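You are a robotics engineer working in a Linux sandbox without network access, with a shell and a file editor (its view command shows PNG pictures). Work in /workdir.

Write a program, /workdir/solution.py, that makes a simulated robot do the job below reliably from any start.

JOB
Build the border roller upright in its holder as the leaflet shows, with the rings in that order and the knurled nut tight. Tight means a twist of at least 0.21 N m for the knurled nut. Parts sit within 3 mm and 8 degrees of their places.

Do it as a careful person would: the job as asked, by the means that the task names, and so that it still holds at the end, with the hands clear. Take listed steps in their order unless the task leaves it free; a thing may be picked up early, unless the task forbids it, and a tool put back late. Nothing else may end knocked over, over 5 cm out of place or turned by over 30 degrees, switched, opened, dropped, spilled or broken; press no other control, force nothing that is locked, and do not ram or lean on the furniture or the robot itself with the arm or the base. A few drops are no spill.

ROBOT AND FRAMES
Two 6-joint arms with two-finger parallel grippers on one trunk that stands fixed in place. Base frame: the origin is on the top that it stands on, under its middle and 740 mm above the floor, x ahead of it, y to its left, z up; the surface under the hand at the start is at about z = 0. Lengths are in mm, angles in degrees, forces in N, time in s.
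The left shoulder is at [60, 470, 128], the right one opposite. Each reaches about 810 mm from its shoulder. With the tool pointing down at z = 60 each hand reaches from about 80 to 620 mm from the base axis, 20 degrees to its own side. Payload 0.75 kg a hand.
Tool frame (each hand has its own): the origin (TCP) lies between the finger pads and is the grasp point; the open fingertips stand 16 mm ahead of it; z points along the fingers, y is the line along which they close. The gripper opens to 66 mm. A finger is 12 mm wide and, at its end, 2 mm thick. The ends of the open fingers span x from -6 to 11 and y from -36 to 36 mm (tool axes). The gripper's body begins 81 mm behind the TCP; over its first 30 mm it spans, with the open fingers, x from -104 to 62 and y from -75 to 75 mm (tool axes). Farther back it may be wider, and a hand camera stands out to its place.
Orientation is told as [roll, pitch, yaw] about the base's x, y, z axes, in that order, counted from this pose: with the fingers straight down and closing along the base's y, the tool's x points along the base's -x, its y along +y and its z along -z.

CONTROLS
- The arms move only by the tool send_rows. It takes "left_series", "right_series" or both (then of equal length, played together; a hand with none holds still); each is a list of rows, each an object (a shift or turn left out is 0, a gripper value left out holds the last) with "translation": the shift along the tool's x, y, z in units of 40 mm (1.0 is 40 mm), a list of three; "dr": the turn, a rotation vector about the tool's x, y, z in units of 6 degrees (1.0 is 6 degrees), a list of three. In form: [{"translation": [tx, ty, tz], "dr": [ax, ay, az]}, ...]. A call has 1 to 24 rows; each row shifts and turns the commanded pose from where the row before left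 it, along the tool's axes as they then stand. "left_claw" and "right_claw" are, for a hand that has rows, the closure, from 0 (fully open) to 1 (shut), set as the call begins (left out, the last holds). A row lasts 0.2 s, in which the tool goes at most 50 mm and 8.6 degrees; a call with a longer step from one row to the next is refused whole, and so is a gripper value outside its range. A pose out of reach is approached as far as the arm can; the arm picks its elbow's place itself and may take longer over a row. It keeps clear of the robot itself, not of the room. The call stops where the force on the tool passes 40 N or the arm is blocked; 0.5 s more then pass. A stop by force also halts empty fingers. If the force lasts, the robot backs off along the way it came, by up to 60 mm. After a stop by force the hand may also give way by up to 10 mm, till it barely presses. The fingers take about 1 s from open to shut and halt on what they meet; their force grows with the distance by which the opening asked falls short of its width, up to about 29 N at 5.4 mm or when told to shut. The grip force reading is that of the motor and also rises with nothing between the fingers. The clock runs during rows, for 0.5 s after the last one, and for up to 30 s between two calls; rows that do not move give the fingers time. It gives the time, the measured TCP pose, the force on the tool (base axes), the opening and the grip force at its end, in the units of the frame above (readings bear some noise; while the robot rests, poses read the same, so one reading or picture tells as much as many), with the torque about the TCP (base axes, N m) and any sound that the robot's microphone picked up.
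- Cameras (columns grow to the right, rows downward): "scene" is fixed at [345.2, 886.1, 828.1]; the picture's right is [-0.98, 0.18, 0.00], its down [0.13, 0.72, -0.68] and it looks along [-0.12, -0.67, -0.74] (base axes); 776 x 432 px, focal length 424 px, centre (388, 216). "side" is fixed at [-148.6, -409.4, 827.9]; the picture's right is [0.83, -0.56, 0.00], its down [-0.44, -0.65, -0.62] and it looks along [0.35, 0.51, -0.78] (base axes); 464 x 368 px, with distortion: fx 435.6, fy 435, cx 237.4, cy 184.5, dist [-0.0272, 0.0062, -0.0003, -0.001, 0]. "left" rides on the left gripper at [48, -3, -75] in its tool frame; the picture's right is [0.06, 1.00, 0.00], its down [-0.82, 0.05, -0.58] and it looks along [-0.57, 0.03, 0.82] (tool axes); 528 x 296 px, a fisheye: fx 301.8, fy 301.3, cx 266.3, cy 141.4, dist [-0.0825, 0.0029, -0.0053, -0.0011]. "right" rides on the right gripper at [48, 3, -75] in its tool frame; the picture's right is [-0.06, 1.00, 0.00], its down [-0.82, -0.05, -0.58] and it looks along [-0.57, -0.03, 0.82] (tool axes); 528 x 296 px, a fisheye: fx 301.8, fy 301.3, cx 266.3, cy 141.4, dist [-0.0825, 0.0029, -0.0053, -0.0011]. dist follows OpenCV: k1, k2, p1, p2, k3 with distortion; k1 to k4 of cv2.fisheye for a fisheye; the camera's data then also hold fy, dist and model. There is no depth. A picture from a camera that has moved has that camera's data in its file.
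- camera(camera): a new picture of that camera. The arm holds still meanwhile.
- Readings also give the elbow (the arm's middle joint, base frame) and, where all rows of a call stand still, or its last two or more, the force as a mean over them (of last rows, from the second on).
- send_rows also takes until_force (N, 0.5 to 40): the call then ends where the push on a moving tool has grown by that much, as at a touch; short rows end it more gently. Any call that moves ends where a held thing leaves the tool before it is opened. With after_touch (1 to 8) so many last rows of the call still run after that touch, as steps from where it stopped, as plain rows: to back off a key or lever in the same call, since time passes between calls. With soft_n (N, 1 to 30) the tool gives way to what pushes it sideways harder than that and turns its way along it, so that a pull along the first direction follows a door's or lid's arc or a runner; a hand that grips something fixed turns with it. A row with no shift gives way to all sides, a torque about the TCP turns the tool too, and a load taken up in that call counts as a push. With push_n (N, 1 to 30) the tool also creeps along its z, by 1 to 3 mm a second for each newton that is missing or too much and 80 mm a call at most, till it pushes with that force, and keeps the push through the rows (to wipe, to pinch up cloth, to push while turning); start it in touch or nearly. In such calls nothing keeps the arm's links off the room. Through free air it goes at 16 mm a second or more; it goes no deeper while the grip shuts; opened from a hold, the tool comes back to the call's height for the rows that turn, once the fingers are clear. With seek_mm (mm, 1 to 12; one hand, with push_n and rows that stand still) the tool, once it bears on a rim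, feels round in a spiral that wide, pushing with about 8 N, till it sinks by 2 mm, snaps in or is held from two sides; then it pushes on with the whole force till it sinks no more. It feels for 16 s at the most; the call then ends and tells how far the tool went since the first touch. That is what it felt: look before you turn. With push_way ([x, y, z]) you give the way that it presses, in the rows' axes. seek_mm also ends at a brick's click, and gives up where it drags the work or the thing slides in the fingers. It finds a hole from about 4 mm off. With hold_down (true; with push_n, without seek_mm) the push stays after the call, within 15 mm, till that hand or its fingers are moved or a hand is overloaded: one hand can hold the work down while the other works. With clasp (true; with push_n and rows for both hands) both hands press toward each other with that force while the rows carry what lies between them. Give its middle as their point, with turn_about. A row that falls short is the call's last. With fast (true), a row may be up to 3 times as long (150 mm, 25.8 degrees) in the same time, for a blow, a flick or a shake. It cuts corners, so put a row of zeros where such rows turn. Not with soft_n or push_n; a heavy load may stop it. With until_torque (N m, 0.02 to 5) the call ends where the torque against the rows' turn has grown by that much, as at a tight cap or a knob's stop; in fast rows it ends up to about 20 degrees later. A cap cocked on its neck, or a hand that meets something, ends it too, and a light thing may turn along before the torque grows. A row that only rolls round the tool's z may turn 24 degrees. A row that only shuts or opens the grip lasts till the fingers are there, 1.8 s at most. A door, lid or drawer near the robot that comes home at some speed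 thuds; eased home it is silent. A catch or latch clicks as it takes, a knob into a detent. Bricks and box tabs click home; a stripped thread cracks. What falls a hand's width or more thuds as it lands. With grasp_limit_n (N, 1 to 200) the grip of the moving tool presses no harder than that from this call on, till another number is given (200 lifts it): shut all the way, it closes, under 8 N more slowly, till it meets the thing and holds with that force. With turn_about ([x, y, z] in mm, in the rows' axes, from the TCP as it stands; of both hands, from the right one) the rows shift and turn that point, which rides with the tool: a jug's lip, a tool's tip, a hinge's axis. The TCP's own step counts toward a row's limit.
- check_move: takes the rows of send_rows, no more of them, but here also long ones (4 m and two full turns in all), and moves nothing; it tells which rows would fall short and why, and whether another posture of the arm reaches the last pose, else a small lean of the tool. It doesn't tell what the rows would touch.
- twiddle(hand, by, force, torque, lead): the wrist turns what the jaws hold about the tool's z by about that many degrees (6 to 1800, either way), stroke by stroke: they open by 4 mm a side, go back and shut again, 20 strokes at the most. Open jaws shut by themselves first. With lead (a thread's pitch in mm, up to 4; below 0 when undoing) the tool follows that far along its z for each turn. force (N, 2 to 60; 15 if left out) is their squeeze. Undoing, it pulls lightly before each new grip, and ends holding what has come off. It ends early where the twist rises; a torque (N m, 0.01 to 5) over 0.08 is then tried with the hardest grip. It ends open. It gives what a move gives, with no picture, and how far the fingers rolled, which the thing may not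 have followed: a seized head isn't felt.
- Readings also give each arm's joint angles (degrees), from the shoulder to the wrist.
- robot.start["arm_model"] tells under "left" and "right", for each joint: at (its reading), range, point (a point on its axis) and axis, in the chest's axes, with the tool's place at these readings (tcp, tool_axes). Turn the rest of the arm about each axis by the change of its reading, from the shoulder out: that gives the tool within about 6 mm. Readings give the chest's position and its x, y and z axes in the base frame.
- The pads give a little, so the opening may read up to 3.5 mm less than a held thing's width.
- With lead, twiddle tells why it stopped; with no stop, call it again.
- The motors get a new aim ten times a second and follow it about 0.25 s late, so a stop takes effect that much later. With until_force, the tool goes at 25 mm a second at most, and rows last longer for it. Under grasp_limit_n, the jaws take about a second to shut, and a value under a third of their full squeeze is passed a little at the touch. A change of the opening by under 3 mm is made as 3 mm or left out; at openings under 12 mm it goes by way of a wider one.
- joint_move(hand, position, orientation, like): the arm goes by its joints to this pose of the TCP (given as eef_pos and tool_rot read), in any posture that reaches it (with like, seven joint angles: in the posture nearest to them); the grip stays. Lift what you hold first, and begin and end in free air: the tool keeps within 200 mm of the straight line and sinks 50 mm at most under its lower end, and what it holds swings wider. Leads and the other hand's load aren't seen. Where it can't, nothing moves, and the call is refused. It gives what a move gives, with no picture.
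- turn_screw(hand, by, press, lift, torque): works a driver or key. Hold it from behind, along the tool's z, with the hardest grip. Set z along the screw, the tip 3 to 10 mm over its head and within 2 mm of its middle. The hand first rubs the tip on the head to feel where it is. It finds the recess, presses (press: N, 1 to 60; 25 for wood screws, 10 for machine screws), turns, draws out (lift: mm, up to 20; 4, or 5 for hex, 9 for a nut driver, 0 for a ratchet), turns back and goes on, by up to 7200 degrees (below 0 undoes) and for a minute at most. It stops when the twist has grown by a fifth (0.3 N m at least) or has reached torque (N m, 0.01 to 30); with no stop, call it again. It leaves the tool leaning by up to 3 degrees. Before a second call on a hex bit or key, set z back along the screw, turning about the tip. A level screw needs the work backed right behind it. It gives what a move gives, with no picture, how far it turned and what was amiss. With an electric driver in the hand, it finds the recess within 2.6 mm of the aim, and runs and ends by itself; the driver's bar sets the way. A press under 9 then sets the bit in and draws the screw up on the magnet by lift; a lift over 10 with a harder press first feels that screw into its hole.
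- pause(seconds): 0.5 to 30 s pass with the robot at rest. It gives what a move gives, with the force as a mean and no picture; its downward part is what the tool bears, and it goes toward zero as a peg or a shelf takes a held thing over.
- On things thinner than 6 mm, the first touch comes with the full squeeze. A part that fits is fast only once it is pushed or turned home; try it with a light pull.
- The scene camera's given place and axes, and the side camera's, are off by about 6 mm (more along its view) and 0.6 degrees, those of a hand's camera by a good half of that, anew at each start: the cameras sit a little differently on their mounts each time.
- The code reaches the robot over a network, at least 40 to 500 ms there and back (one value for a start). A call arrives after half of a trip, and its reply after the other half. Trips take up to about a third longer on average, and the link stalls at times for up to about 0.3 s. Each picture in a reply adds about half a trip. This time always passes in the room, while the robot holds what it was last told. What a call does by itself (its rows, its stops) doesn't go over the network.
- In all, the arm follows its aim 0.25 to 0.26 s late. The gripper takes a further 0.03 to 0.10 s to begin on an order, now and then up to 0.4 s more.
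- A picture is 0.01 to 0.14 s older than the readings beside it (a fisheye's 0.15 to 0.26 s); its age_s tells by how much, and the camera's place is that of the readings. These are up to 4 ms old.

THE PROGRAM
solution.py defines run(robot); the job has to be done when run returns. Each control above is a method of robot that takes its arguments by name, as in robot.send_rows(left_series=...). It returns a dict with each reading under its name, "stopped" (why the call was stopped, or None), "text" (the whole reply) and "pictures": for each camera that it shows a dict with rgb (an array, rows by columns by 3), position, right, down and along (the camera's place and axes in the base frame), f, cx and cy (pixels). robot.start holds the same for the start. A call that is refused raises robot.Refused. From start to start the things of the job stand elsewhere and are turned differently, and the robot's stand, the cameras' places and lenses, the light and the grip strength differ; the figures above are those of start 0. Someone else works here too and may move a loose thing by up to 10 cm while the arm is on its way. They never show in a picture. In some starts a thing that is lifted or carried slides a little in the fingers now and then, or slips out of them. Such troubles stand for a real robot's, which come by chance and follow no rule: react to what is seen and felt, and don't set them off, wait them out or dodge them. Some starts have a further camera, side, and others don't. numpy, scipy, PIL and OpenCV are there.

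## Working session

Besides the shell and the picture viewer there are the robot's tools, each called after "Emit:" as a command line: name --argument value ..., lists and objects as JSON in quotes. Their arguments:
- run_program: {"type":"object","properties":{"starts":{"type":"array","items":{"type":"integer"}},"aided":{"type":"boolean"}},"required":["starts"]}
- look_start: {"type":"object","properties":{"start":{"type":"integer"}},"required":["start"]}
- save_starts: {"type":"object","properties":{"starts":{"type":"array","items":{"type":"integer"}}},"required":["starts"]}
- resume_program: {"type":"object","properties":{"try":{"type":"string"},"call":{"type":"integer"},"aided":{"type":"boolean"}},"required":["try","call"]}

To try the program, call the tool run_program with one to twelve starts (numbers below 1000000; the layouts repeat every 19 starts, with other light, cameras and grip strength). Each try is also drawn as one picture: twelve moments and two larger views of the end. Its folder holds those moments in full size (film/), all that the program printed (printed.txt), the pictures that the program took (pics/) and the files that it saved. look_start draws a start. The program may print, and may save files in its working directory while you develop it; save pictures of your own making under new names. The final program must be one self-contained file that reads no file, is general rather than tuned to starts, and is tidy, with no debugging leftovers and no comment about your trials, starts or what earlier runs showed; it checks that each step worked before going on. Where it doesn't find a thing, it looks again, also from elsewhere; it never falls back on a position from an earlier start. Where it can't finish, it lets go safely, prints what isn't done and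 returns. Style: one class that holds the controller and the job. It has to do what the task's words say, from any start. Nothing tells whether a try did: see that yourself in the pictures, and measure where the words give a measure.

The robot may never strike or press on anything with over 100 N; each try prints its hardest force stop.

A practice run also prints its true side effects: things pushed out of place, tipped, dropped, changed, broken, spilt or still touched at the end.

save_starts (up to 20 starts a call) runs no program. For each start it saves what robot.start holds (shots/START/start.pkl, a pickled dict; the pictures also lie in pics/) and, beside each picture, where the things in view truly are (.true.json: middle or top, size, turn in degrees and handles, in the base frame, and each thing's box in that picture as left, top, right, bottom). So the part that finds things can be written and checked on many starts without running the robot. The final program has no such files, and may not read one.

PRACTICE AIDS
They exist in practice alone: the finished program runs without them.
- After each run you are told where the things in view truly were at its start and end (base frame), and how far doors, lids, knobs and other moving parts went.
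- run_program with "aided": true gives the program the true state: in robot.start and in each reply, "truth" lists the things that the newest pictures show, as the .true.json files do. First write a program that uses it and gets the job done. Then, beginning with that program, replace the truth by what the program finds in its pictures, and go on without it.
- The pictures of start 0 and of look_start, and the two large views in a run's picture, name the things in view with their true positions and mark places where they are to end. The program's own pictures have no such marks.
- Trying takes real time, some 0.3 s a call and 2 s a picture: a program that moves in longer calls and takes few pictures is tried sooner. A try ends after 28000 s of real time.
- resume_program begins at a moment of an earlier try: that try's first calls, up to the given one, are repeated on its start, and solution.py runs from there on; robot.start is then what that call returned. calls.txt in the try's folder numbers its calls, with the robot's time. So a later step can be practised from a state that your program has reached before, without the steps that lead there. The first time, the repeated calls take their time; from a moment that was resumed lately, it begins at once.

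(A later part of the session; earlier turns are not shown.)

```bash
cd /workdir; cat src/p3*.py
```

```text
class RollerBuilder:
    """The controller of both arms and the job."""

    def __init__(self, robot):
        self.robot = robot
        self.arms = [self.describe_arm(name, side) for name, side in (("left", -1), ("right", 1))]
        self.now = None
        self.take_readings(robot.start)
        for arm in self.arms:
            arm.aim = arm.read
        self.holder = self.spindle = None
        self.fixtures = []
        self.loose = []
        self.stack = []
        self.last_seen = {}

    def describe_arm(self, name, side):
        """An arm's state: `aim` is its command, and `fit` its calibration (see `camera_pose`)."""
        start = self.robot.start
        picture = start["pictures"][name]
        axes = Rotation.from_euler("xyz", start[name + "_tool_rot"], degrees=True).as_matrix() @ DOWN
        return SimpleNamespace(
            name=name, side=side, shoulder=np.add(start["chest position"], start["arm_model"][name]["point"][1]),
            lens={key: picture[key] for key in ("f", "fy", "cx", "cy", "dist")},
            mount=axes.T @ np.stack([picture["right"], picture["down"], picture["along"]], 1),
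            fit=np.zeros(15), aim=None, rising=np.zeros(6, int), extra_lag=np.zeros((2, 6)),
            read=None, opening=FULL_OPENING, held=None, grip=None, sight=None)

    # ---------------------------------------------------------------- moving

    def take_readings(self, reply):
        self.now = reply
        for arm in self.arms:
            axes = Rotation.from_euler("xyz", reply[arm.name + "_tool_rot"], degrees=True).as_matrix() @ DOWN
            arm.read = inverse(arm.side, reply[arm.name + "_eef_pos"] - arm.shoulder, axes)
            arm.opening = reply[arm.name + "_opening"]
        return reply

    def send(self, arm, rows, claw=None, **options):
        if claw is not None:
            options[arm.name + "_claw"] = float(np.clip(claw, 0, 1))
        return self.take_readings(self.robot.send_rows(**{arm.name + "_series": rows}, **options))

    @staticmethod
    def joints(arm):
        """The arm's calibrated joint angles."""
        return arm.read + arm.fit[:6]

    def pose(self, arm, joints=None):
        """The true TCP and tool axes, now or at the given calibrated joint angles."""
        tcp, axes, _ = forward(arm.side, self.joints(arm) if joints is None else joints)
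        return tcp + arm.shoulder + arm.fit[6:9], axes

    @staticmethod
    def solve(arm, tcp, axes):
        return inverse(arm.side, tcp - arm.shoulder - arm.fit[6:9], axes)

    @staticmethod
    def lag(arm, read):
        return (typical_lag(read) + arm.extra_lag)[arm.rising, np.arange(6)]

    def synchronise(self, arm):
        """Gives the arm an absolute command where it stands, so that its command is known again."""
        aim = arm.read - typical_lag(arm.read).mean(0)
        tcp, axes, _ = forward(arm.side, aim)
        try:
            self.take_readings(self.robot.joint_move(
                hand=arm.name, position=(tcp + arm.shoulder).tolist(), like=np.insert(aim, 2, 0).tolist(),
                orientation=Rotation.from_matrix(axes @ DOWN).as_euler("xyz", degrees=True).tolist()))
        except self.robot.Refused:
            return
        arm.aim, arm.extra_lag = aim, np.zeros((2, 6))

    def follow(self, arm, path, free=True, **options):
        """Runs through calibrated joint angles, leading each joint by its friction; tells why it stopped, if so.

        What a joint is off by after a move through `free` air corrects the lead that it gets from then on.
        """
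        began = last = arm.read
        aims = []
        for read in path - arm.fit[:6]:
            moving = np.abs(read - last) > 0.02
            arm.rising = np.where(moving, read > last, arm.rising).astype(int)
            last = np.where(moving, read, last)
            if not aims and len(path) > 1:
                aims.append(began - self.lag(arm, began))
            aims.append(read - self.lag(arm, read))
        stopped = self.command(arm, *forward(arm.side, np.array(aims))[:2], **options)
        if free and not stopped:
            miss = np.clip(arm.read - last, -0.8, 0.8) * (last != began)
            gain = np.where(np.arange(2)[:, None] == arm.rising, 0.65, 0.45)
            arm.extra_lag = np.clip(arm.extra_lag + gain * miss, -2, 2)
        return stopped

    def command(self, arm, tcps, axes, **options):
        """Takes the arm's command through poses that are given from its shoulder; tells why it stopped, if so."""
        poses = [forward(arm.side, arm.aim)[:2], *zip(tcps, axes)]
        rows = [row for a, b in zip(poses, poses[1:]) for row in rows_between(*a, *b)]
        for first in range(0, len(rows), 24):
            stopped = self.send(arm, rows[first:first + 24], **options)["stopped"]
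            if stopped:
                arm.aim = arm.read
                return stopped
        arm.aim = inverse(arm.side, *poses[-1])
        return None

    def line(self, arm, tcp, axes, step=12.0, **options):
        """Moves the tool straight to a true pose."""
        start, start_axes = self.pose(arm)
        twist = to_vector(start_axes.T @ axes)
        share = eased(max(norm(tcp - start), 5 * norm(twist)), step)[:, None]
        return self.follow(arm, self.solve(arm, start + share * (tcp - start), start_axes @ from_vector(share * twist)),
                           **options)

    def settle(self, arm, tcp, axes, sideways, upward=3.5):
        """Works off the error that friction left over, in free air, till it is within the given bounds."""
        goal = self.solve(arm, tcp, axes)
        for _ in range(6):
            now = self.joints(arm)
            miss = self.pose(arm)[0] - tcp
            if norm(miss / [sideways, sideways, upward]) < 1 and np.abs(goal - now).max() < 1.2:
                return
            if self.follow(arm, np.where(np.abs(goal - now) > [0.06, 0.15, 0.12, 0.15, 0.15, 0.5], goal, now)[None]):
                return

    def shift(self, arm, steps, twists=0.0, about=np.zeros(3), **options):
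        """Takes the command on through offsets, and through turns about an upright line at `about` from the TCP."""
        tcp, axes, _ = forward(arm.side, arm.aim)
        turns = turn(2, np.broadcast_to(twists, len(steps)))
        return self.command(arm, tcp + steps + about - turns @ about, turns @ axes, **options)

    def roll(self, arm, angle):
        """Turns the wrist alone, the way that tightens a nut."""
        aims = arm.aim + np.outer([0.5, 1], [0, 0, 0, 0, 0, arm.side * angle])
        return self.command(arm, *forward(arm.side, aims)[:2])

    def lower(self, arm, tcp, axes, press=8.0, step=5.0):
        """Brings the tool down to a pose, pressing on by up to `press` mm; gives the height that it stays above it."""
        stopped = self.line(arm, tcp, axes, step, free=False)
        while (short := self.pose(arm)[0][2] - tcp[2]) > 1 and press > 0 and not stopped:
            stopped = self.shift(arm, -min(short, press, 6) * UP[None])
            press -= np.clip(short, 4, 6)
        return short

    def creep(self, arm, tcp, free):
        """Lowers the tool to a point, or to a light touch on the way; gives the height that it stays above the point.

        Only the elbow and wrist move, in short steps, since the shoulder's friction would throw the tool off its line.
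        Down to `free` above the point nothing can be touched, so the push there is the elbow's own friction.
        """
        friction = 5.0
        for _ in range(int(self.pose(arm)[0][2] - tcp[2]) + 6):
            miss = tcp - self.pose(arm)[0]
            effects = self.pose(arm, self.joints(arm) + np.eye(6)[2:5])[0] - self.pose(arm)[0]
            push = unit(effects[2] - effects[0]) @ self.now[arm.name + "_ft_force"]
            if -miss[2] > free:
                friction = max(friction, push)
            if miss[2] > 0 or push > friction + 2.5:
                break
            change = np.r_[0, 0, np.linalg.solve(effects.T, np.r_[0.4 * miss[:2], -1.2]), 0]
            change[np.abs(change) < 0.06] = 0
            lag = self.lag(arm, arm.read)
            arm.rising = np.where(change != 0, change > 0, arm.rising).astype(int)
            if self.command(arm, *forward(arm.side, [arm.aim + change + lag - self.lag(arm, arm.read)])[:2]):
                break
        return self.pose(arm)[0][2] - tcp[2]

    def set_opening(self, arm, width, **options):
        return self.send(arm, [{}], claw=1 - width / FULL_OPENING, **options)

    # ---------------------------------------------------------------- keeping clear

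    def balls(self, arm, joints, opening=None):
        """Middles and radii of balls that fill the hand and forearm: as they are now, or empty with this opening."""
        finger = FINGER_BALLS + [0, (opening or arm.opening) / 2, 0, 0]
        local = np.vstack([finger, finger * [1, -1, 1, 1], BODY_BALLS])
        if arm.held and not opening:
            load = arm.held.balls
            local = np.vstack([local, np.c_[(load[:, :3] - arm.grip[0]) @ arm.grip[1], load[:, 3]]])
        tcp, axes, elbow = forward(arm.side, joints)
        wrist = tcp - HAND * axes[..., 2]
        link = wrist[..., None, :] + np.linspace(0, 1, 6)[:, None] * (elbow - wrist)[..., None, :]
        middles = np.concatenate([tcp[..., None, :] + local[:, :3] @ np.swapaxes(axes, -1, -2), link], -2)
        return middles + arm.shoulder + arm.fit[6:9], np.r_[local[:, 3], np.full(6, 52.0)]

    def other(self, arm):
        return self.arms[arm is self.arms[0]]

    def obstacles(self, spare=()):
        """Distance functions of the robot's stand and of the things on the table, but for those in `spare`."""
        out = [post(np.array([-5.0, 0.0]), 55, 1000)]
        for arm in self.arms:
            out += [post(arm.shoulder, 113, 40), post(arm.shoulder, 82, 170)]
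        things = without(self.fixtures + self.stack + self.loose, *spare)
        return out + [solid for thing in things for solid in thing.solids]

    def clearance(self, arm, joints, opening=None, spare=(), floor=0.0, parked=False):
        """The least distance to the room and the other arm, as it stands or `parked`; below zero out of reach."""
        out = np.full(len(joints), -100.0)
        usable = within_limits(joints - arm.fit[:6])
        middles, radii = self.balls(arm, joints[usable], opening)
        other = self.other(arm)
        tcp, axes, elbow = forward(other.side, PARKED if parked else self.joints(other))
        hand, wrist, elbow = other.shoulder + [tcp - 110 * axes[:, 2], tcp - HAND * axes[:, 2], elbow]
        distance = middles[..., 2] - np.where(radii < 10, floor, max(floor, 0))  # only fingertips and loads may touch
        links = [rod(hand, wrist, 130), rod(wrist, elbow, 60), rod(elbow, other.shoulder, 60)]
        for solid in self.obstacles(spare) + links:
            distance = np.minimum(distance, solid(middles))
        out[usable] = (distance - radii).min(-1)
        return out

    def raised(self, arm, joints, height):
        """The posture with the TCP lifted to a height, and drawn in as far as that needs."""
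        tcp, axes, _ = forward(arm.side, joints)
        wrist = tcp - HAND * axes[:, 2] + max(height - tcp[2] - arm.shoulder[2], 0) * UP
        wrist[:2] *= min(1, np.sqrt(max(590 ** 2 - wrist[2] ** 2, 1)) / norm(wrist[:2]))
        return np.clip(inverse(arm.side, wrist + HAND * axes[:, 2], axes), JOINT_LOW + 5, JOINT_HIGH - 5)

    def strides(self, arm, start, goal, step):
        tcps, axes, _ = forward(arm.side, np.linspace(start, goal, 9))
        twist = norm(to_vector(np.swapaxes(axes[:-1], 1, 2) @ axes[1:])).sum()
        share = eased(max(norm(np.diff(tcps, axis=0)).sum(), 5.5 * twist), step)
        return start + share[:, None] * (goal - start)

    def route(self, arm, goal):
        """Corners of a clear way through the joints to a posture, or None."""
        start = np.clip(self.joints(arm), JOINT_LOW + arm.fit[:6] + 0.01, JOINT_HIGH + arm.fit[:6] - 0.01)
        ends = np.array([start, goal])
        slack = np.minimum(self.clearance(arm, ends) - 2, 25)
        if slack[1] < -6:
            return None
        tcps = self.pose(arm, ends)[0]
        ways = [[]] + [[self.raised(arm, start, low), self.raised(arm, goal, high)]
                       for low, high in sorted(product((110, 170, 240, 310, 380), repeat=2), key=sum)]
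        ways += [[way[0], PARKED + (way[0] + way[1]) / 2 * [swing, 0, 0, 0, 0, 1], way[1]]
                 for swing, way in product((1, 0.6), ways[1:])]
        best, least = None, np.inf
        for way in ways:
            corners = [start] + way + [goal]
            path = np.vstack([self.strides(arm, a, b, 14) for a, b in zip(corners, corners[1:])])
            apart = norm(self.pose(arm, path)[0][:, None] - tcps)
            room = self.clearance(arm, path)
            short = (np.minimum((slack + 0.15 * apart).min(1), 25) - room).max()
            if short <= 0:
                return corners
            if short < least and (room > np.minimum((slack + 0.03 * apart).min(1), 10) - 2).all():
                best, least = corners, short
        return best

    def travel(self, arm, goal, step=40.0):
        """Goes to a posture by a clear way; tells whether it got there."""
        for _ in range(2):
            corners = self.route(arm, goal)
            if corners is None:
                return False
            stopped = self.follow(arm, np.vstack([self.strides(arm, a, b, step) for a, b in zip(corners, corners[1:])
                                                  if b is goal or np.abs(b - a).max() > 0.1]))
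            if not stopped and np.abs(self.joints(arm) - goal).max() < 2.5:
                return True
            self.synchronise(arm)
            if arm.held and not self.holds(arm):
                break
        return False

    def park(self, arm):
        if np.abs(self.joints(arm) - PARKED).max() > 6:
            self.travel(arm, PARKED)
```

```bash
cd /workdir; cat src/p6*.py; cat dev/t21.py; cat dev/log.py; cat dev/build.py; cat dev/sub.py
```

```text
    # ---------------------------------------------------------------- handling

    def note_grip(self, arm, thing):
        """Takes note that the thing, in the pose that it has now, rides with the hand."""
        tcp, axes = self.pose(arm)
        arm.held, arm.grip = thing, ((tcp - thing.place) @ thing.axes, thing.axes.T @ axes)

    def carried(self, arm):
        """The place and axes that the hand has taken its load to."""
        tcp, tool = self.pose(arm)
        axes = tool @ arm.grip[1].T
        return tcp - axes @ arm.grip[0], axes

    @staticmethod
    def holds(arm):
        return arm.held is not None and -7 < arm.opening - arm.held.width < 3

    def on_spindle(self, thing):
        return bool(self.spindle) and norm((thing.place - self.spindle.place)[:2]) < BAR

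    def let_go(self, arm, width=FULL_OPENING):
        """Stops pressing, opens the fingers and gives what they held, in the pose that it was left in."""
        self.follow(arm, self.joints(arm)[None], free=False)
        thing = arm.held
        thing.place, thing.axes = self.carried(arm)
        self.last_seen[thing.name] = thing.place
        arm.held = None
        self.set_opening(arm, width)
        return thing

    def withdraw(self, arm, distance):
        """Draws the open hand back along its fingers, and opens it fully."""
        tcp, axes = self.pose(arm)
        self.line(arm, tcp - distance * axes[:, 2], axes)
        self.set_opening(arm, FULL_OPENING)

    def confirm(self, thing, view):
        """Corrects a loose thing's pose by a close picture; tells whether it is still there."""
        if thing.name == "spindle":
            freedom = (3, 3, 0, 0, 0, 5) if lean(thing.axes[:, 2]) < 5 else (2, 2, 3, 1, 1, 2)
            return snap(thing, [view], freedom, (7, 4, 2.5)) > 0.55
        score = snap_near(thing, [view], FLAT, SLIDES_ON_TABLE)
        if score < 0.55 or thing.name not in names_for(face_colour(thing, [view])):
            return False
        if thing.name != "nut":
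            read_hole(thing, [view])
        return True

    def pick(self, arm, thing, grip):
        """Takes a thing up from the table; tells whether the hand holds it."""
        self.park(self.other(arm))
        tcp, axes = self.tool_pose(thing.place, thing.axes, grip)
        standoff = self.standoff(thing)
        if not self.travel(arm, self.solve(arm, tcp - standoff * axes[:, 2], axes)):
            return False
        expected = self.last_seen[thing.name] = thing.place
        there = self.confirm(thing, self.look(arm))
        if there and norm(thing.place - expected) > 6:
            return False
        if there:
            tcp, axes = self.tool_pose(thing.place, thing.axes, grip)
            self.set_opening(arm, self.jaw_width(thing))
            self.line(arm, tcp - 20 * axes[:, 2], axes)
            self.settle(arm, tcp - 20 * axes[:, 2], axes, 1.5)
            if self.lower(arm, tcp, axes, 5) < 3.5:
                self.set_opening(arm, 0, grasp_limit_n=RING_GRIP if "ring" in thing.name else 200)
                self.send(arm, [{}] * 3)
                self.note_grip(arm, thing)
                if self.holds(arm):
                    self.loose = without(self.loose, thing)
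                    rise = SEAT + STUD_TOP + HOVER - thing.place[2] if self.on_spindle(thing) else 30
                    self.line(arm, tcp + rise * UP, axes, 8)
                    return self.measure_held(arm) > SEEN
                self.let_go(arm, self.jaw_width(thing))
            self.withdraw(arm, standoff)
        self.loose = without(self.loose, thing)
        self.search(expected)
        return False

    def measure_held(self, arm):
        """Measures how the load sits in the fingers; gives how well the picture bears that out, 0 if it is gone."""
        view = self.look(arm)
        if not self.holds(arm):
            return 0.0
        thing = arm.held
        tcp, tool = self.pose(arm)
        place, axes = self.carried(arm)
        across = tool[:, 1]
        axis = unit(axes[:, 2] - across * (axes[:, 2] @ across))
        middle = place + thing.height / 2 * axes[:, 2]
        thing.place = middle - across * ((middle - tcp) @ across) - thing.height / 2 * axis
        thing.axes = np.stack([np.cross(across, axis), across, axis], 1)
        score = snap_near(thing, [view], IN_HAND, SLIDES_IN_HAND)
        if score > 0.6:
            if thing.name not in ("nut", "spindle"):
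                read_hole(thing, [view])
            self.note_grip(arm, thing)
        if thing.name == "nut" and norm(place - self.rim()) < 20:
            self.locate_stud(view)
        return score

    def locate_stud(self, view):
        """Corrects the spindle's place by the top end disc, as the hand that brings the nut sees it."""
        seat = self.spindle.place * [1, 1, 0] + (self.stack_top() - self.stack[-1].height) * UP
        disc = new_part("end disc", seat, self.spindle.axes)
        score = snap(disc, [view], (3, 3, 0.5, 0, 0, 0), (8, 4, 2.5))
        if score > 0.5 and norm((disc.place - self.holder.place)[:2]) < 5:
            self.spindle.place = np.r_[disc.place[:2], self.spindle.place[2]]

    def set_down(self, arm, place, axes):
        """Puts the load down on the table in a pose; tells whether it did."""
        turns = self.alike(arm.held, axes)
        costs = self.table_cost(arm, arm.held, arm.grip, place, turns)
        if not np.isfinite(costs.min()):
            return False
        axes = turns[costs.argmin()]
        tcp, tool = self.tool_pose(place, axes, arm.grip)
        if not self.travel(arm, self.solve(arm, tcp + 30 * UP, tool), 25):
            return False
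        self.lower(arm, tcp - UP, tool, 4)
        if not self.holds(arm):
            return False
        thing = self.let_go(arm, self.jaw_width(arm.held))
        thing.place, thing.axes = place, axes
        self.loose.append(thing)
        self.withdraw(arm, self.standoff(thing))
        return True

    def empty_hand(self, arm):
        """Puts a load aside on the table, or looks where it fell if it has slipped out."""
        thing = arm.held
        if self.holds(arm):
            places, turns, costs = self.free_poses(thing, self.carried(arm)[1])
            costs = costs + self.table_cost(arm, thing, arm.grip, places, turns)
            for i in np.argsort(costs)[:min(np.isfinite(costs).sum(), 30):10]:
                if self.holds(arm) and self.set_down(arm, places[i], turns[i]):
                    return
        if self.holds(arm):
            self.shift(arm, -self.carried(arm)[0][2] * UP[None], until_force=12)
        self.search(self.let_go(arm).place)
def run(robot):
    b=Dev(robot);st=dict(last=None,tot=0,p=0);roll=b.roll;stroke=b.stroke;prove=b.prove;regrip=b.regrip;S=[]
    def ang():
        T=[t for t in b.L.truth if 'nut' in t['name']]
        if T:
            y=T[0]['yaw'];st['tot']-=wrap(y-(y if st['last'] is None else st['last']));st['last']=y
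        return st['tot']
    def r2(arm,a):
        o=roll(arm,a);ang();return o
    def g2(arm,w,p=0):
        st['p']=p;return regrip(arm,w,p)
    def s2(arm,idle,goal):
        w=arm.side*arm.aim[5];o=stroke(arm,idle,goal)
        if goal>SNUG or o>=SNUG: S.append((st['p'],ang(),o,arm.side*arm.aim[5]-w))
        return o
    def p2(arm,idle):
        o=prove(arm,idle);n=len(S);grip=b.now[arm.name+'_gripper_force'];end=ang()
        for w,p in ((-130,14),(-70,18),(-10,16),(-110,12)):
            if b.regrip(arm,w,p): b.stroke(arm,idle,0.6);b.set_opening(arm,ON_DISC)
            b.shift(arm,p*UP[None])
        b.regrip(arm,-STROKE)
        f=lambda s:'%s%d:%d/%d'%('p%d '%s[0] if s[0] else '',s[1]-end,100*s[2],s[3])
        b.say('NUT',arm.name,'grip %.0f'%grip,', '.join(map(f,S[:n])),'| after:',' '.join('%d:%d'%(s[1]-end,100*s[2]) for s in S[n:]));return o
    b.roll=r2;b.stroke=s2;b.prove=p2;b.regrip=g2
    try: b.build()
    except Exception: b.say(traceback.format_exc());print('CRASH')
    b.save()
import pickle,time,traceback
np.set_printoptions(precision=1,suppress=True,linewidth=200)
def wrap(angle,period=360.0): return (angle+period/2)%period-period/2
class Logged:
    def __init__(s,robot):
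        s.r=robot;s.start=robot.start;s.Refused=robot.Refused;s.log=[];s.truth={};s.dev=None
    def __getattr__(s,name):
        def f(**k):
            o=getattr(s.r,name)(**k)
            if o.get('truth'): s.truth=o['truth']
            s.log.append((name,k,{a:b for a,b in o.items() if a!='pictures'}))
            odd=[l for l in o['text'].split('\n') if l and not l.startswith(('left_','right_','chest','clock','left joints','right joints','truth')) and not l.strip().startswith('stops so far')]
            if (odd or o.get('stopped')) and name not in('camera',) and s.dev: s.dev.say('!!',name,o.get('stopped'),' / '.join(odd)[:330])
            return o
        return f
TN={'dot ring':'blue ring','diamond ring':'red ring','bar ring':'yellow ring','cross ring':'green ring','knurled nut':'nut'}
def short(x):
    if isinstance(x,(float,np.floating)): return '%.2f'%x
    if isinstance(x,SimpleNamespace): return getattr(x,'name','ns')
    if isinstance(x,np.ndarray) and x.ndim>1: return 'M'
    if isinstance(x,(list,tuple)): return '('+','.join(short(y) for y in x)+')'
    return str(x)
class Dev(RollerBuilder):
    def __init__(s,robot):
        s.L=Logged(robot);s.shots=[];s.tag='survey';s.lines=[];s.depth=0;s.states={};super().__init__(s.L);s.L.dev=s
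    def say(s,*a): s.lines.append('[%d|%d] '%(len(s.L.log),len(s.shots))+' '*s.depth+' '.join(short(x) for x in a))
    def photograph(s,arm):
        v=super().photograph(arm)
        s.shots.append(dict(hand=arm.name,tag=s.tag,pic=dict(rgb=v.rgb),read=v.read,now={k:x for k,x in s.now.items() if k!='pictures'},truth=s.L.truth,call=len(s.L.log),fit=arm.fit.copy(),rising=arm.rising.copy(),things=s.state(),held=arm.held and (arm.held.name,arm.grip)));return v
    def state(s): return [(t.name,t.place.copy(),t.axes.copy()) for t in s.loose if t is not None]
    def true(s,t):
        "truth minus belief, relative to the holder, for a thing"
        T=[x for x in s.L.truth or [] if TN.get(x['name'],x['name'])==t.name]
        if not T: return ''
        h=np.round(s.holder.place/10)*10;h=np.array([180+50*round((h[0]-180)/50),50*round(h[1]/50),0])
        mid=t.place+t.axes[:,2]*t.height/2-s.holder.place+h
        x=min(T,key=lambda x:norm(x['centre']-mid))
        return 'TRUE-EST %s dyaw %.0f tilt %s/%.1f'%(x['centre']-mid,wrap(x['yaw']-heading(t.axes[:,0])+heading(s.holder.axes[:,0]),90),x['tilt'],lean(t.axes[:,2]))
    def snapshot(s):
        th=lambda t:(t.name,t.place,t.axes)
        return dict(arms=[dict(fit=a.fit,aim=a.aim,rising=a.rising,extra_lag=a.extra_lag.copy(),sight=a.sight,grip=a.grip,mount=a.mount,held=a.held and th(a.held)) for a in s.arms],holder=(s.holder.place,s.holder.axes),spindle=s.spindle and th(s.spindle),loose=[th(t) for t in s.loose],stack=[th(t) for t in s.stack],leaflet=(s.fixtures[1].place,s.fixtures[1].axes) if hasattr(s.fixtures[1],'place') else None)
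    def save(s,**k):
        T={}
        for x in s.shots:
            if x['tag']=='survey':
                for t in x['truth'] or []: T[(t['name'],tuple(t['centre']))]=t
        pickle.dump(dict(start=s.L.start,shots=s.shots,truth=list(T.values()),log=s.L.log,fits=[a.fit for a in s.arms],holder=s.holder and (s.holder.place,s.holder.axes),states=s.states,base=getattr(s,'base',0),**k),open('data.pkl','wb'))
        open('notes.txt','w').write('\n'.join(s.lines)+'\n')
def trace(name,before=None,after=None):
    base=getattr(RollerBuilder,name)
    def f(s,*a,**k):
        m=before(s,*a) if before else None
        s.depth+=1
        try: r=base(s,*a,**k)
        finally: s.depth-=1
        x=after(s,r,m,*a) if after else [r]
        if x is not None: s.say(name,*x)
        return r
    setattr(Dev,name,f)
def _err(s,arm,tcp): return s.pose(arm)[0]-tcp
def _add(s,name):
    s.tag=name;s.say('=====',name);s.states[len(s.L.log)]=s.snapshot()
trace('add',_add,lambda s,r,m,*a:None)
trace('survey',None,lambda s,r,m:[s.holder.place,[t.name for t in s.loose],s.arms[0].fit,s.arms[1].fit])
trace('calibrate');trace('check_stack');trace('height_over_stack',lambda s,*a:len(s.shots),lambda s,r,m,arm,p:[r,'views',len(s.shots)-m,s.true(p)])
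trace('plan',lambda s,*a:time.time(),lambda s,r,m,*a:[r.thing.place,r.cost,'%.1fs'%(time.time()-m)]+([r.arm.name,'lean',lean((r.thing.axes@r.grip[1])[:,2]),'relay',r.relay and r.relay[0]] if np.isfinite(r.cost) else []))
trace('confirm',lambda s,t,v:t.place,lambda s,r,m,t,v:[r,support(t,[v]),t.place-m,s.true(t)])
trace('settle',lambda s,*a:len(s.L.log),lambda s,r,m,arm,tcp,*a:[len(s.L.log)-m,_err(s,arm,tcp)])
trace('lower',lambda s,*a:len(s.L.log),lambda s,r,m,arm,tcp,*a:[len(s.L.log)-m,'z',tcp[2],_err(s,arm,tcp),'F',np.array(s.now[arm.name+'_ft_force'])])
trace('measure_held',lambda s,arm:s.carried(arm),lambda s,r,m,arm:[r>0,r,arm.opening]+(['moved',(arm.held.place-m[0])@s.pose(arm)[1],'tilt',to_vector(arm.held.axes@m[1].T)@s.pose(arm)[1],s.true(arm.held)] if r else []))
trace('travel',None,lambda s,r,m,arm,goal,*a:None if r else ['FAILED',arm.name,s.joints(arm),goal])
trace('ease_in',None,lambda s,r,m,*a:None if r else ['FAILED'])
trace('search',None,lambda s,r,m,p:[p,[t.name for t in s.loose]])
trace('twist',None,lambda s,r,m,arm,n=1:[n,r,'j6 %.0f'%arm.read[5],'z %.1f'%s.pose(arm)[0][2],arm.opening] if n>1 else None)
trace('regrip',lambda s,*a:s.states.__setitem__(len(s.L.log),s.snapshot()),lambda s,r,m,arm,w,*a:[r,s.pose(arm)[0]-s.holder.place,arm.opening,s.now[arm.name+'_gripper_force']])
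for n in('stroke','run_down','drive_home','prove','screw_on','pick','set_down','empty_hand','seat_spindle','thread','lowest_reach'): trace(n)
def _hover(s,r,m,arm):
    s.states[len(s.L.log)]=s.snapshot();return [r is not None,s.joints(arm)]
trace('hover',None,_hover)
trace('locate_stud',lambda s,v:s.spindle.place,lambda s,r,m,v:[s.spindle.place-m]);trace('start_nut',None,lambda s,r,m,arm:[r,s.carried(arm)[0]-s.rim()]);trace('creep',lambda s,*a:len(s.L.log),lambda s,r,m,arm,tcp,f:[len(s.L.log)-m,r,_err(s,arm,tcp),'F',np.array(s.now[arm.name+'_ft_force'])])
def make(name,place,axes): return new_spindle(place,axes) if name=='spindle' else new_part(name,place,axes)
def restore(s,S):
    for a,d in zip(s.arms,S['arms']):
        for k,v in d.items(): setattr(a,k,v)
        a.held=d['held'] and make(*d['held'])
    s.holder=new_holder(*S['holder']);s.spindle=S['spindle'] and make(*S['spindle']);s.loose=[make(*t) for t in S['loose']];s.stack=[make(*t) for t in S['stack']]
    place,sl=S['leaflet'];axes=sl@turn(1,-LEAFLET_SLANT)
    leaf=SimpleNamespace(place=place,axes=sl,solids=[slab(place+sl@[60,0,150],sl,np.array([64,216,156])),slab(place+axes@[120,0,20],axes,np.array([90,216,20]))])
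    s.fixtures=[s.holder,leaf,SimpleNamespace(solids=[slab(s.holder.place+[80,150,0],np.eye(3),np.array([36,36,32]))])]+([s.spindle] if s.spindle else [])
def last_reply(D,n): return [l[2] for l in D['log'][:n] if 'left_tool_rot' in l[2]][-1]
def resumed(robot,runs):
    "runs: {(run,call)}; picks the one whose readings match"
    now=robot.start if 'left_eef_pos' in robot.start else robot.pause(seconds=0.5)
    for run,call in runs:
        D=pickle.load(open(f'/workdir/runs/{run}/data.pkl','rb'));n=call-D.get('base',0);L=last_reply(D,n)
        if max(norm(np.subtract(L[k],now[k])) for k in('left_eef_pos','right_eef_pos'))<4: break
    else: raise Exception('no match')
    class R:
        start=D['start'];Refused=robot.Refused
        def __getattr__(s,k): return getattr(robot,k)
    b=Dev(R());restore(b,D['states'][max(k for k in D['states'] if k<=n)]);b.take_readings(now);b.base=call+(now is not robot.start);return b
import sys,glob,os
# build.py [tail.py] : concatenates the pieces into solution.py
src='/workdir/src/'
parts=sorted(glob.glob(src+'p[0-8]*.py'))
txt=''.join(open(p).read() for p in parts)
open('/workdir/dev/core.py','w').write(txt)
if len(sys.argv)>1:
    txt+='\n\n'+open('/workdir/dev/log.py').read()+'\n\n'+''.join(open(a).read() for a in sys.argv[1:])
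else: txt+=open(src+'p9_run.py').read()
open('/workdir/solution.py','w').write(txt)
compile(txt,'solution.py','exec');print(len(txt.split('\n')),'lines')
def sub(f,a,b):
    p='/workdir/src/'+f;s=open(p).read();assert s.count(a)==1,(f,s.count(a),a);open(p,'w').write(s.replace(a,b))
def between(f,a,b,new):
    p='/workdir/src/'+f;s=open(p).read();assert s.count(a)==1,(f,s.count(a),a);i=s.index(a);j=s.index(b,i+1) if b else len(s);open(p,'w').write(s[:i]+new+s[j:])
```

```bash
cd /workdir; ls runs | tail -12; ls runs/048_start63; grep -n "" runs/048_start63/notes.txt | awk -F: '{print}' | grep -n "===== nut" ; awk '/===== nut/{f=1} f' runs/048_start63/notes.txt | cut -c1-260 | head -120
```

```text
044_start91
045_start87
046_start91
047_start91
048_start48
048_start63
048_start76
048_start81
048_start87
048_start88
048_start89
048_start90
calls.txt
data.pkl
film
film.png
notes.txt
pics
printed.txt
solution.py
191:191:[504|89] ===== nut
[504|89] ===== nut
[504|89]  plan [ 469.4 -312.1    0. ] 3.45 0.8s right lean 0.00 relay None
[507|90]   confirm True 0.82 [-0.3 -1.6  0. ] TRUE-EST [0.7 0.9 0. ] dyaw -8 tilt 0/0.0
[509|90]   settle 0 [-0.1  0.1 -2.2]
[510|90]   lower 1 z 17.50 [-0.9 -0.4 -1.7] F [1.5 0.5 4.4]
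[515|91]   measure_held True 0.88 30.60 moved [-1.2  2.1  0.9] tilt [ -0.7   1.2 -50. ] TRUE-EST [-0.3  0.2  2. ] dyaw 33 tilt 0/1.2
[515|91]  pick True
[519|92]      locate_stud [ 1.6 -0.5  0. ]
[519|92]     measure_held True 0.96 30.60 moved [ 0.1 -0.2 -0.1] tilt [ 0.   0.4 -0.1] TRUE-EST [-1.3  0.5  0.1] dyaw 33 tilt 2/2.1
[520|92]     settle 0 [ 0.1 -0.3 -2.2]
[520|92]    hover True [  59.3   43.    32.1    1.3  104.  -120.5]
[522|92]    creep 2 1.42 [0.9 0.6 1.4] F [ 9.4 17.3 12.3]
[524|93]     locate_stud [0.3 0.5 0. ]
[524|93]    measure_held True 0.96 30.80 moved [-0.3 -0.   0.1] tilt [-0.  -0.1  0. ] TRUE-EST [-1.   0.1  0.7] dyaw 33 tilt 0/0.7
[524|93]   start_nut True [ 0.1 -0.1 -5.7]
[532|93]    stroke 0.04
[536|93]     settle 2 [ 0.2 -1.1  1.3]
[537|93]    regrip True [  1.4  -1.1 175.3] 31.00 21.20
[546|93]    stroke 0.03
[549|93]     settle 1 [ 0.2  0.9 -1. ]
[550|93]    regrip True [  2.5   1.1 173.3] 31.10 21.20
[559|93]    stroke 0.03
[563|93]     settle 2 [-0.2  0.  -0.4]
[564|93]    regrip True [  2.    0.3 173.8] 31.10 21.20
[573|93]    stroke 0.04
[576|93]     settle 1 [1.  0.7 0.6]
[577|93]    regrip True [  2.1   0.4 176.4] 30.80 21.50
[586|93]    stroke 0.02
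[594|93]     settle 6 [-0.1 -1.4  6.5]
[601|93]     settle 4 [-0.3 -0.2  1.6]
[602|93]    regrip True [  0.6  -0.8 174.4] 30.80 20.60
[611|93]    stroke 0.04
[614|93]     settle 1 [0.6 0.5 0.7]
[615|93]    regrip True [  2.5   0.4 175.1] 30.80 20.50
[624|93]    stroke 0.04
[627|93]     settle 1 [-0.   1.1 -1.1]
[628|93]    regrip True [  1.9   1.3 173.2] 30.80 20.80
[636|93]     twist 5 0.14 j6 -35 z 172.7 30.80
[641|93]     twist 5 0.28 j6 4 z 172.5 31.00
[641|93]    stroke 0.24
[641|93]   run_down 7
[645|93]     settle 2 [-0.   0.6  0.1]
[648|93]    regrip True [  3.9  -1.9 170.3] 31.00 21.40
[669|93]    stroke 0.24
[674|93]     settle 1 [ 0.5 -0.9  1.1]
[677|93]    regrip True [  1.9  -0.6 169.9] 31.00 21.20
[680|93]    stroke 0.29
[684|93]     settle 0 [-0.5 -0.5  0.1]
[687|93]    regrip True [ -1.3   1.1 169.5] 31.10 21.40
[694|93]     twist 5 0.40 j6 -33 z 169.7 30.80
[694|93]    stroke 0.36
[695|93]    !! send_rows None right hand out of reach, approached as far as the arm can: row 1 (row 1: the arm is stretched; short by 0.0 mm and 3.0 degrees)
[704|93]     settle 6 [ -0.5  -0.9 -10.9]
[715|93]     settle 6 [  0.4  -1.4 -10.8]
[726|93]     settle 6 [ -0.6  -0.7 -11. ]
[737|93]     settle 6 [  0.8  -0.1 -11.6]
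[740|93]    regrip False [  2.7   0.  162.7] 49.90 20.10
[749|93]     settle 6 [ -0.3  -0.7 -10.8]
[760|93]     settle 6 [  0.4  -1.  -12.2]
[771|93]     settle 6 [  0.3  -0.5 -12. ]
[782|93]     settle 6 [  0.   -0.9 -10.7]
[785|93]    regrip False [  1.9  -1.  163.7] 49.30 20.70
[794|93]     settle 6 [ -0.4  -0.6 -10.5]
[805|93]     settle 6 [ -0.4  -0.2 -11.4]
[816|93]     settle 6 [  0.5  -1.  -11.5]
[827|93]     settle 6 [-0.4 -0.5 -9.8]
[830|93]    regrip False [  1.4   0.5 163.1] 49.70 20.70
[839|93]     settle 6 [ -1.   -0.8 -11.2]
[850|93]     settle 6 [  0.4  -1.7 -10.4]
[861|93]     settle 6 [ -0.6  -0.7 -12. ]
[872|93]     settle 6 [  0.3  -0.4 -11.4]
[875|93]    regrip False [  2.3   0.1 163. ] 49.50 20.60
[884|93]     settle 6 [  0.   -1.7 -10.6]
[895|93]     settle 6 [ -0.5  -0.5 -11.9]
[906|93]     settle 6 [ -0.1  -0.8 -11.5]
[917|93]     settle 6 [ -0.5  -1.1 -10.4]
[920|93]    regrip False [  1.9  -0.3 161.2] 49.70 20.40
[929|93]     settle 6 [ -0.7  -0.7 -11. ]
[940|93]     settle 6 [ -0.7  -1.4 -11.4]
[951|93]     settle 6 [  0.1  -1.5 -10.8]
[962|93]     settle 6 [ -0.7  -1.4 -11.9]
[965|93]    regrip False [  1.6  -0.2 162.3] 49.30 20.70
[974|93]     settle 6 [ -0.9  -0.3 -10.7]
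[985|93]     settle 6 [ -0.7  -1.  -11. ]
[996|93]     settle 6 [-0.7 -1.1 -8.7]
[1007|93]     settle 6 [  0.   -0.4 -10. ]
[1010|93]    regrip False [  2.    0.2 164. ] 49.30 20.90
[1013|93]     settle 0 [ 0.3 -0.7 -1.8]
[1016|93]    regrip True [  2.6  -1.1 169.7] 31.00 20.90
[1020|93]    stroke 0.25
[1030|93]     settle 6 [ -0.9  -0.9 -10.8]
[1041|93]     settle 6 [  0.   -1.2 -11.3]
[1052|93]     settle 6 [ -0.6  -1.3 -10.4]
[1063|93]     settle 6 [ -0.5  -0.5 -10.8]
[1066|93]    regrip False [  2.   -0.2 163.5] 49.90 16.90
[1067|93]   drive_home None
[1075|93]     settle 6 [ -0.1  -0.9 -11.5]
[1084|93]     settle 6 [ -0.1  -1.  -10.8]
[1093|93]     settle 6 [-0.8 -0.5 -9.7]
[1102|93]     settle 6 [  0.    0.2 -14.9]
[1103|93]    regrip False [  1.7  -0.2 161. ] 49.70 21.00
[1111|93]     settle 6 [ -1.3  -0.2 -10.9]
[1120|93]     settle 6 [ 0.  -0.5 -9.2]
[1129|93]     settle 6 [ -1.1  -1.1 -10.2]
[1138|93]     settle 6 [  0.5  -0.7 -12.8]
[1139|93]    regrip False [  1.5  -1.  162.9] 49.50 21.20
[1147|93]     settle 6 [ -0.1  -0.5 -11.7]
[1156|93]     settle 6 [-0.7 -0.1 -9.7]
[1165|93]     settle 6 [ -0.7  -0.6 -15. ]
[1174|93]     settle 6 [-0.1 -0.7 -9.4]
[1175|93]    regrip False [  1.9  -0.1 164. ] 49.30 21.00
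[1183|93]     settle 6 [ -0.3   0.2 -13.8]
[1192|93]     settle 6 [  0.2  -1.1 -11.4]
[1201|93]     settle 6 [ -0.8   0.3 -11.4]
[1210|93]     settle 6 [  0.3  -0.6 -11.5]
[1211|93]    regrip False [  1.9  -0.5 162.9] 49.30 20.70
[1219|93]     settle 6 [ -0.3   0.3 -12.6]
[1228|93]     settle 6 [ -1.    0.3 -10.6]
[1237|93]     settle 6 [ -0.2  -0.8 -11.4]
[1246|93]     settle 6 [  0.9  -0.1 -11.6]
```

```bash
cd /workdir; sed -n 685,705p runs/048_start63/calls.txt | cut -c1-400; cat src/p5*.py
```

```text
685 1099.4 s send_rows
686 1100.2 s send_rows
687 1101.5 s send_rows
688 1102.5 s send_rows
689 1103.5 s send_rows
690 1104.6 s send_rows
691 1105.6 s send_rows
692 1106.6 s send_rows
693 1107.7 s send_rows
694 1108.7 s send_rows
695 1110.2 s send_rows
696 1111.0 s send_rows
697 1113.2 s send_rows
698 1115.1 s send_rows
699 1115.9 s send_rows
700 1116.7 s send_rows
701 1117.6 s send_rows
702 1118.4 s send_rows
703 1119.2 s send_rows
704 1120.1 s send_rows
705 1121.1 s send_rows

    # ---------------------------------------------------------------- choosing grips

    @staticmethod
    def grips(thing):
        """Ways to hold a thing: the TCP and tool axes in the thing's own axes, and what each way costs."""
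        if thing.name == "spindle":
            ways = np.array(list(product(range(0, 360, 90), range(-120, 121, 10), (55, 80, 100))), float)
            yaw, pitch, height = ways[(ways[:, 2] > 55) | (np.abs(ways[:, 1]) > 65)].T  # else the tip meets the palm
            pointing_at_camera = (pitch > 15) & (pitch < 65)
            cost = np.abs(pitch) / 10 + np.abs(height - 80) / 20 + 8 * pointing_at_camera
        else:
            yaw, pitch = np.array(list(product(range(0, 360, 10), range(-60, 61, 10))), float).T
            height = (8.0 if "ring" in thing.name else 5.5) + np.abs(pitch) / 20
            cost = (pitch / 12) ** 2
        axes = turn(2, yaw) @ turn(1, pitch) @ DOWN
        pad = PAD * [thing.name != "nut", 1, 1]
        return height[:, None] * UP - axes @ pad, axes, cost

    @staticmethod
    def tool_pose(place, axes, grip):
        """Where the tool is when the thing that it holds with this grip has this pose."""
        return place + apply(axes, grip[0]), axes @ grip[1]

    def cost(self, arm, tcps, axes, opening, spare):
        """How awkward tool poses are for an arm: infinite where it lacks the room or the reach."""
        joints = self.solve(arm, tcps, axes)
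        room = self.clearance(arm, joints, opening, spare, floor=-12, parked=True)
        return np.where(room > 2, 6 * np.maximum(1 - room / 20, 0) ** 2 + 4 * cramp(joints - arm.fit[:6]), np.inf)

    @staticmethod
    def standoff(thing):
        """How far the open hand stays back along its fingers before it closes in on a thing."""
        return 95.0 if thing.name == "spindle" and lean(thing.axes[:, 2]) < 45 else 55.0

    @staticmethod
    def jaw_width(thing):
        return min(thing.width + 18, FULL_OPENING)

    def table_cost(self, arm, thing, grip, place, axes):
        """The cost of taking a thing up from a pose on the table, or of putting it down there."""
        tcps, tool = self.tool_pose(place, axes, grip)
        ways = [(tcps, self.jaw_width(thing)), (tcps - 25 * tool[..., 2], self.jaw_width(thing)),
                (tcps - self.standoff(thing) * tool[..., 2], FULL_OPENING), (tcps + 30 * UP, thing.width)]
        return np.max([self.cost(arm, tcp, tool, opening, [thing]) for tcp, opening in ways], axis=0)

    def stack_top(self):
        return SEAT + COLLAR_HIGH + sum(part.height for part in self.stack)

    def rim(self):
        """Where the next thing meets the roller: the holder's mouth, or the spindle's tip once that stands."""
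        return self.spindle.place + STUD_TOP * UP if self.spindle else self.holder.place + BOSS_TOP * UP

    @staticmethod
    def alike(thing, axes):
        """The turns of a thing about its own axis that come to the same as `axes`."""
        return axes @ turn(2, np.arange(0, 360, 30 if thing.name == "nut" else 90))

    def nut_lean(self, arm):
        """The least lean of the tool toward its shoulder that leaves the elbow well bent over the stud."""
        tcp = self.rim() + (HOVER + 18) * UP
        leans = from_vector(np.outer(np.arange(0, 3.1, 0.5), unit(np.cross(tcp - arm.shoulder, UP))))
        return leans[np.searchsorted(self.solve(arm, tcp, leans @ DOWN)[:-1, 2] - arm.fit[2], 31)]

    def goals(self, arm, thing):
        """The axes in which a thing may join the roller."""
        axes = (self.spindle or self.holder).axes
        return self.alike(thing, self.nut_lean(arm) @ axes if thing.name == "nut" else axes)

    def roller_cost(self, arm, thing, grip, axes):
        """The cost of bringing a thing to the roller with these grips."""
        if thing.name == "spindle":
            tcps, tool = self.tool_pose(self.holder.place + SEAT * UP, axes, grip)
            ways = [tcps, tcps + 40 * UP, tcps - 95 * tool[..., 2]]
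            return np.max([self.cost(arm, tcp, tool, FULL_OPENING, [thing]) for tcp in ways], axis=0)
        tcps, tool = self.tool_pose(self.rim(), axes, grip)
        low = max(self.stack_top() - SEAT - STUD_TOP, -70)
        costs = [self.cost(arm, tcps + rise * UP, tool, FULL_OPENING, [thing]) for rise in (HOVER, low)]
        if thing.name != "nut":
            return np.max(costs, axis=0)
        wound = arm.side * self.solve(arm, tcps, tool)[..., 5] + STROKE
        return np.where(lean(tool[..., 2]) < 7, np.max(costs, axis=0) + np.abs(wound - 15) / 30, np.inf)

    def onward_costs(self, arm, thing):
        """For each of a thing's grips, the least cost of bringing it to the roller with that."""
        tcps, tools, own = self.grips(thing)
        costs = [self.roller_cost(arm, thing, (tcps, tools), goal) for goal in self.goals(arm, thing)]
        return own + np.min(costs, axis=0)

    def free_poses(self, thing, axes):
        """Poses on the bare table with room round a thing, and their costs; a spindle lying as in `axes` stays so."""
        lying = thing.name == "spindle" and lean(axes[:, 2]) > 45
        axes = axes if lying else turn(2, heading(axes[:, 0]))
        spots = plane(np.array([[110, -320], [431, 321]]), 0, 40).reshape(-1, 3)
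        turns = turn(2, np.arange(0, 360, 60)) @ axes
        spots, turns = np.repeat(spots, len(turns), 0), np.tile(turns, (len(spots), 1, 1))
        balls = apply(turns[:, None], thing.balls[:, :3] - thing.height / 2 * UP)
        sag = lying * ((balls[0, :, 2] - thing.balls[:, 3]).min() + thing.height / 2 * axes[2, 2])
        places = spots - thing.height / 2 * turns[..., 2] * [1, 1, 0] - sag * UP
        room = np.min([solid((spots[:, None] + balls) * [1, 1, 0]) for solid in self.obstacles([thing])], axis=(0, 2))
        costs = np.maximum(70 - room, 0) / 15 + norm(spots - self.holder.place) / 300
        return places[room > 30], turns[room > 30], costs[room > 30]

    def relay_costs(self, arm, thing, costs, places, turns):
        """For poses on the table, the least cost of handling a thing there with one of its best grips, and which."""
        tcps, tools, _ = self.grips(thing)
        best, totals = [], [np.full(len(places), np.inf)]
        for i in np.argsort(costs):
            if len(best) < 6 and np.isfinite(costs[i]) and all(norm(tools[i] - tools[j]).max() > 0.3 for j in best):
                total = costs[i] + self.table_cost(arm, thing, (tcps[i], tools[i]), places, turns)
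                if np.isfinite(total).any():
                    best.append(i)
                    totals.append(total)
        return np.min(totals, axis=0), np.array([0] + best)[np.argmin(totals, axis=0)]

    def plan(self, things, failures):
        """The least costly way to get one of the things to the roller: straight there, or by a relay on the table.

        Grips like those of the ways that have failed cost extra.
        """
        ways, pickings = [], []
        onward = [self.onward_costs(arm, things[0]) for arm in self.arms]
        tcps, tools, _ = self.grips(things[0])
        for thing, (arm, rest) in product(things, zip(self.arms, onward)):
            picking = self.table_cost(arm, thing, (tcps, tools), thing.place, thing.axes)
            picking += sum(3.0 * (norm(thing.axes @ tools - way.tool).max(-1) < 0.65)
                           for way in failures if way.arm is arm)
            pickings.append((thing, arm, picking))
            i = np.argmin(picking + rest)
            ways.append(SimpleNamespace(cost=picking[i] + rest[i], thing=thing, arm=arm, grip=(tcps[i], tools[i]),
                                        relay=None))
        for thing, arm, picking in pickings if min(way.cost for way in ways) > RELAY_COST + 4 else ():
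            if np.isfinite(picking.min()):
                places, turns, awkward = self.free_poses(thing, thing.axes)
                picking = picking + (lean((thing.axes @ tools)[..., 2]) / 20) ** 2
                first, grips = self.relay_costs(arm, thing, picking, places, turns)
                second = np.min([self.relay_costs(taker, thing, rest, places, turns)[0]
                                 for taker, rest in zip(self.arms, onward)], axis=0)
                j = np.argmin(total := first + second + awkward + RELAY_COST)
                ways.append(SimpleNamespace(cost=total[j], thing=thing, arm=arm, grip=(tcps[grips[j]], tools[grips[j]]),
                                            relay=(places[j], turns[j])))
        return min(ways, key=lambda way: way.cost)
```

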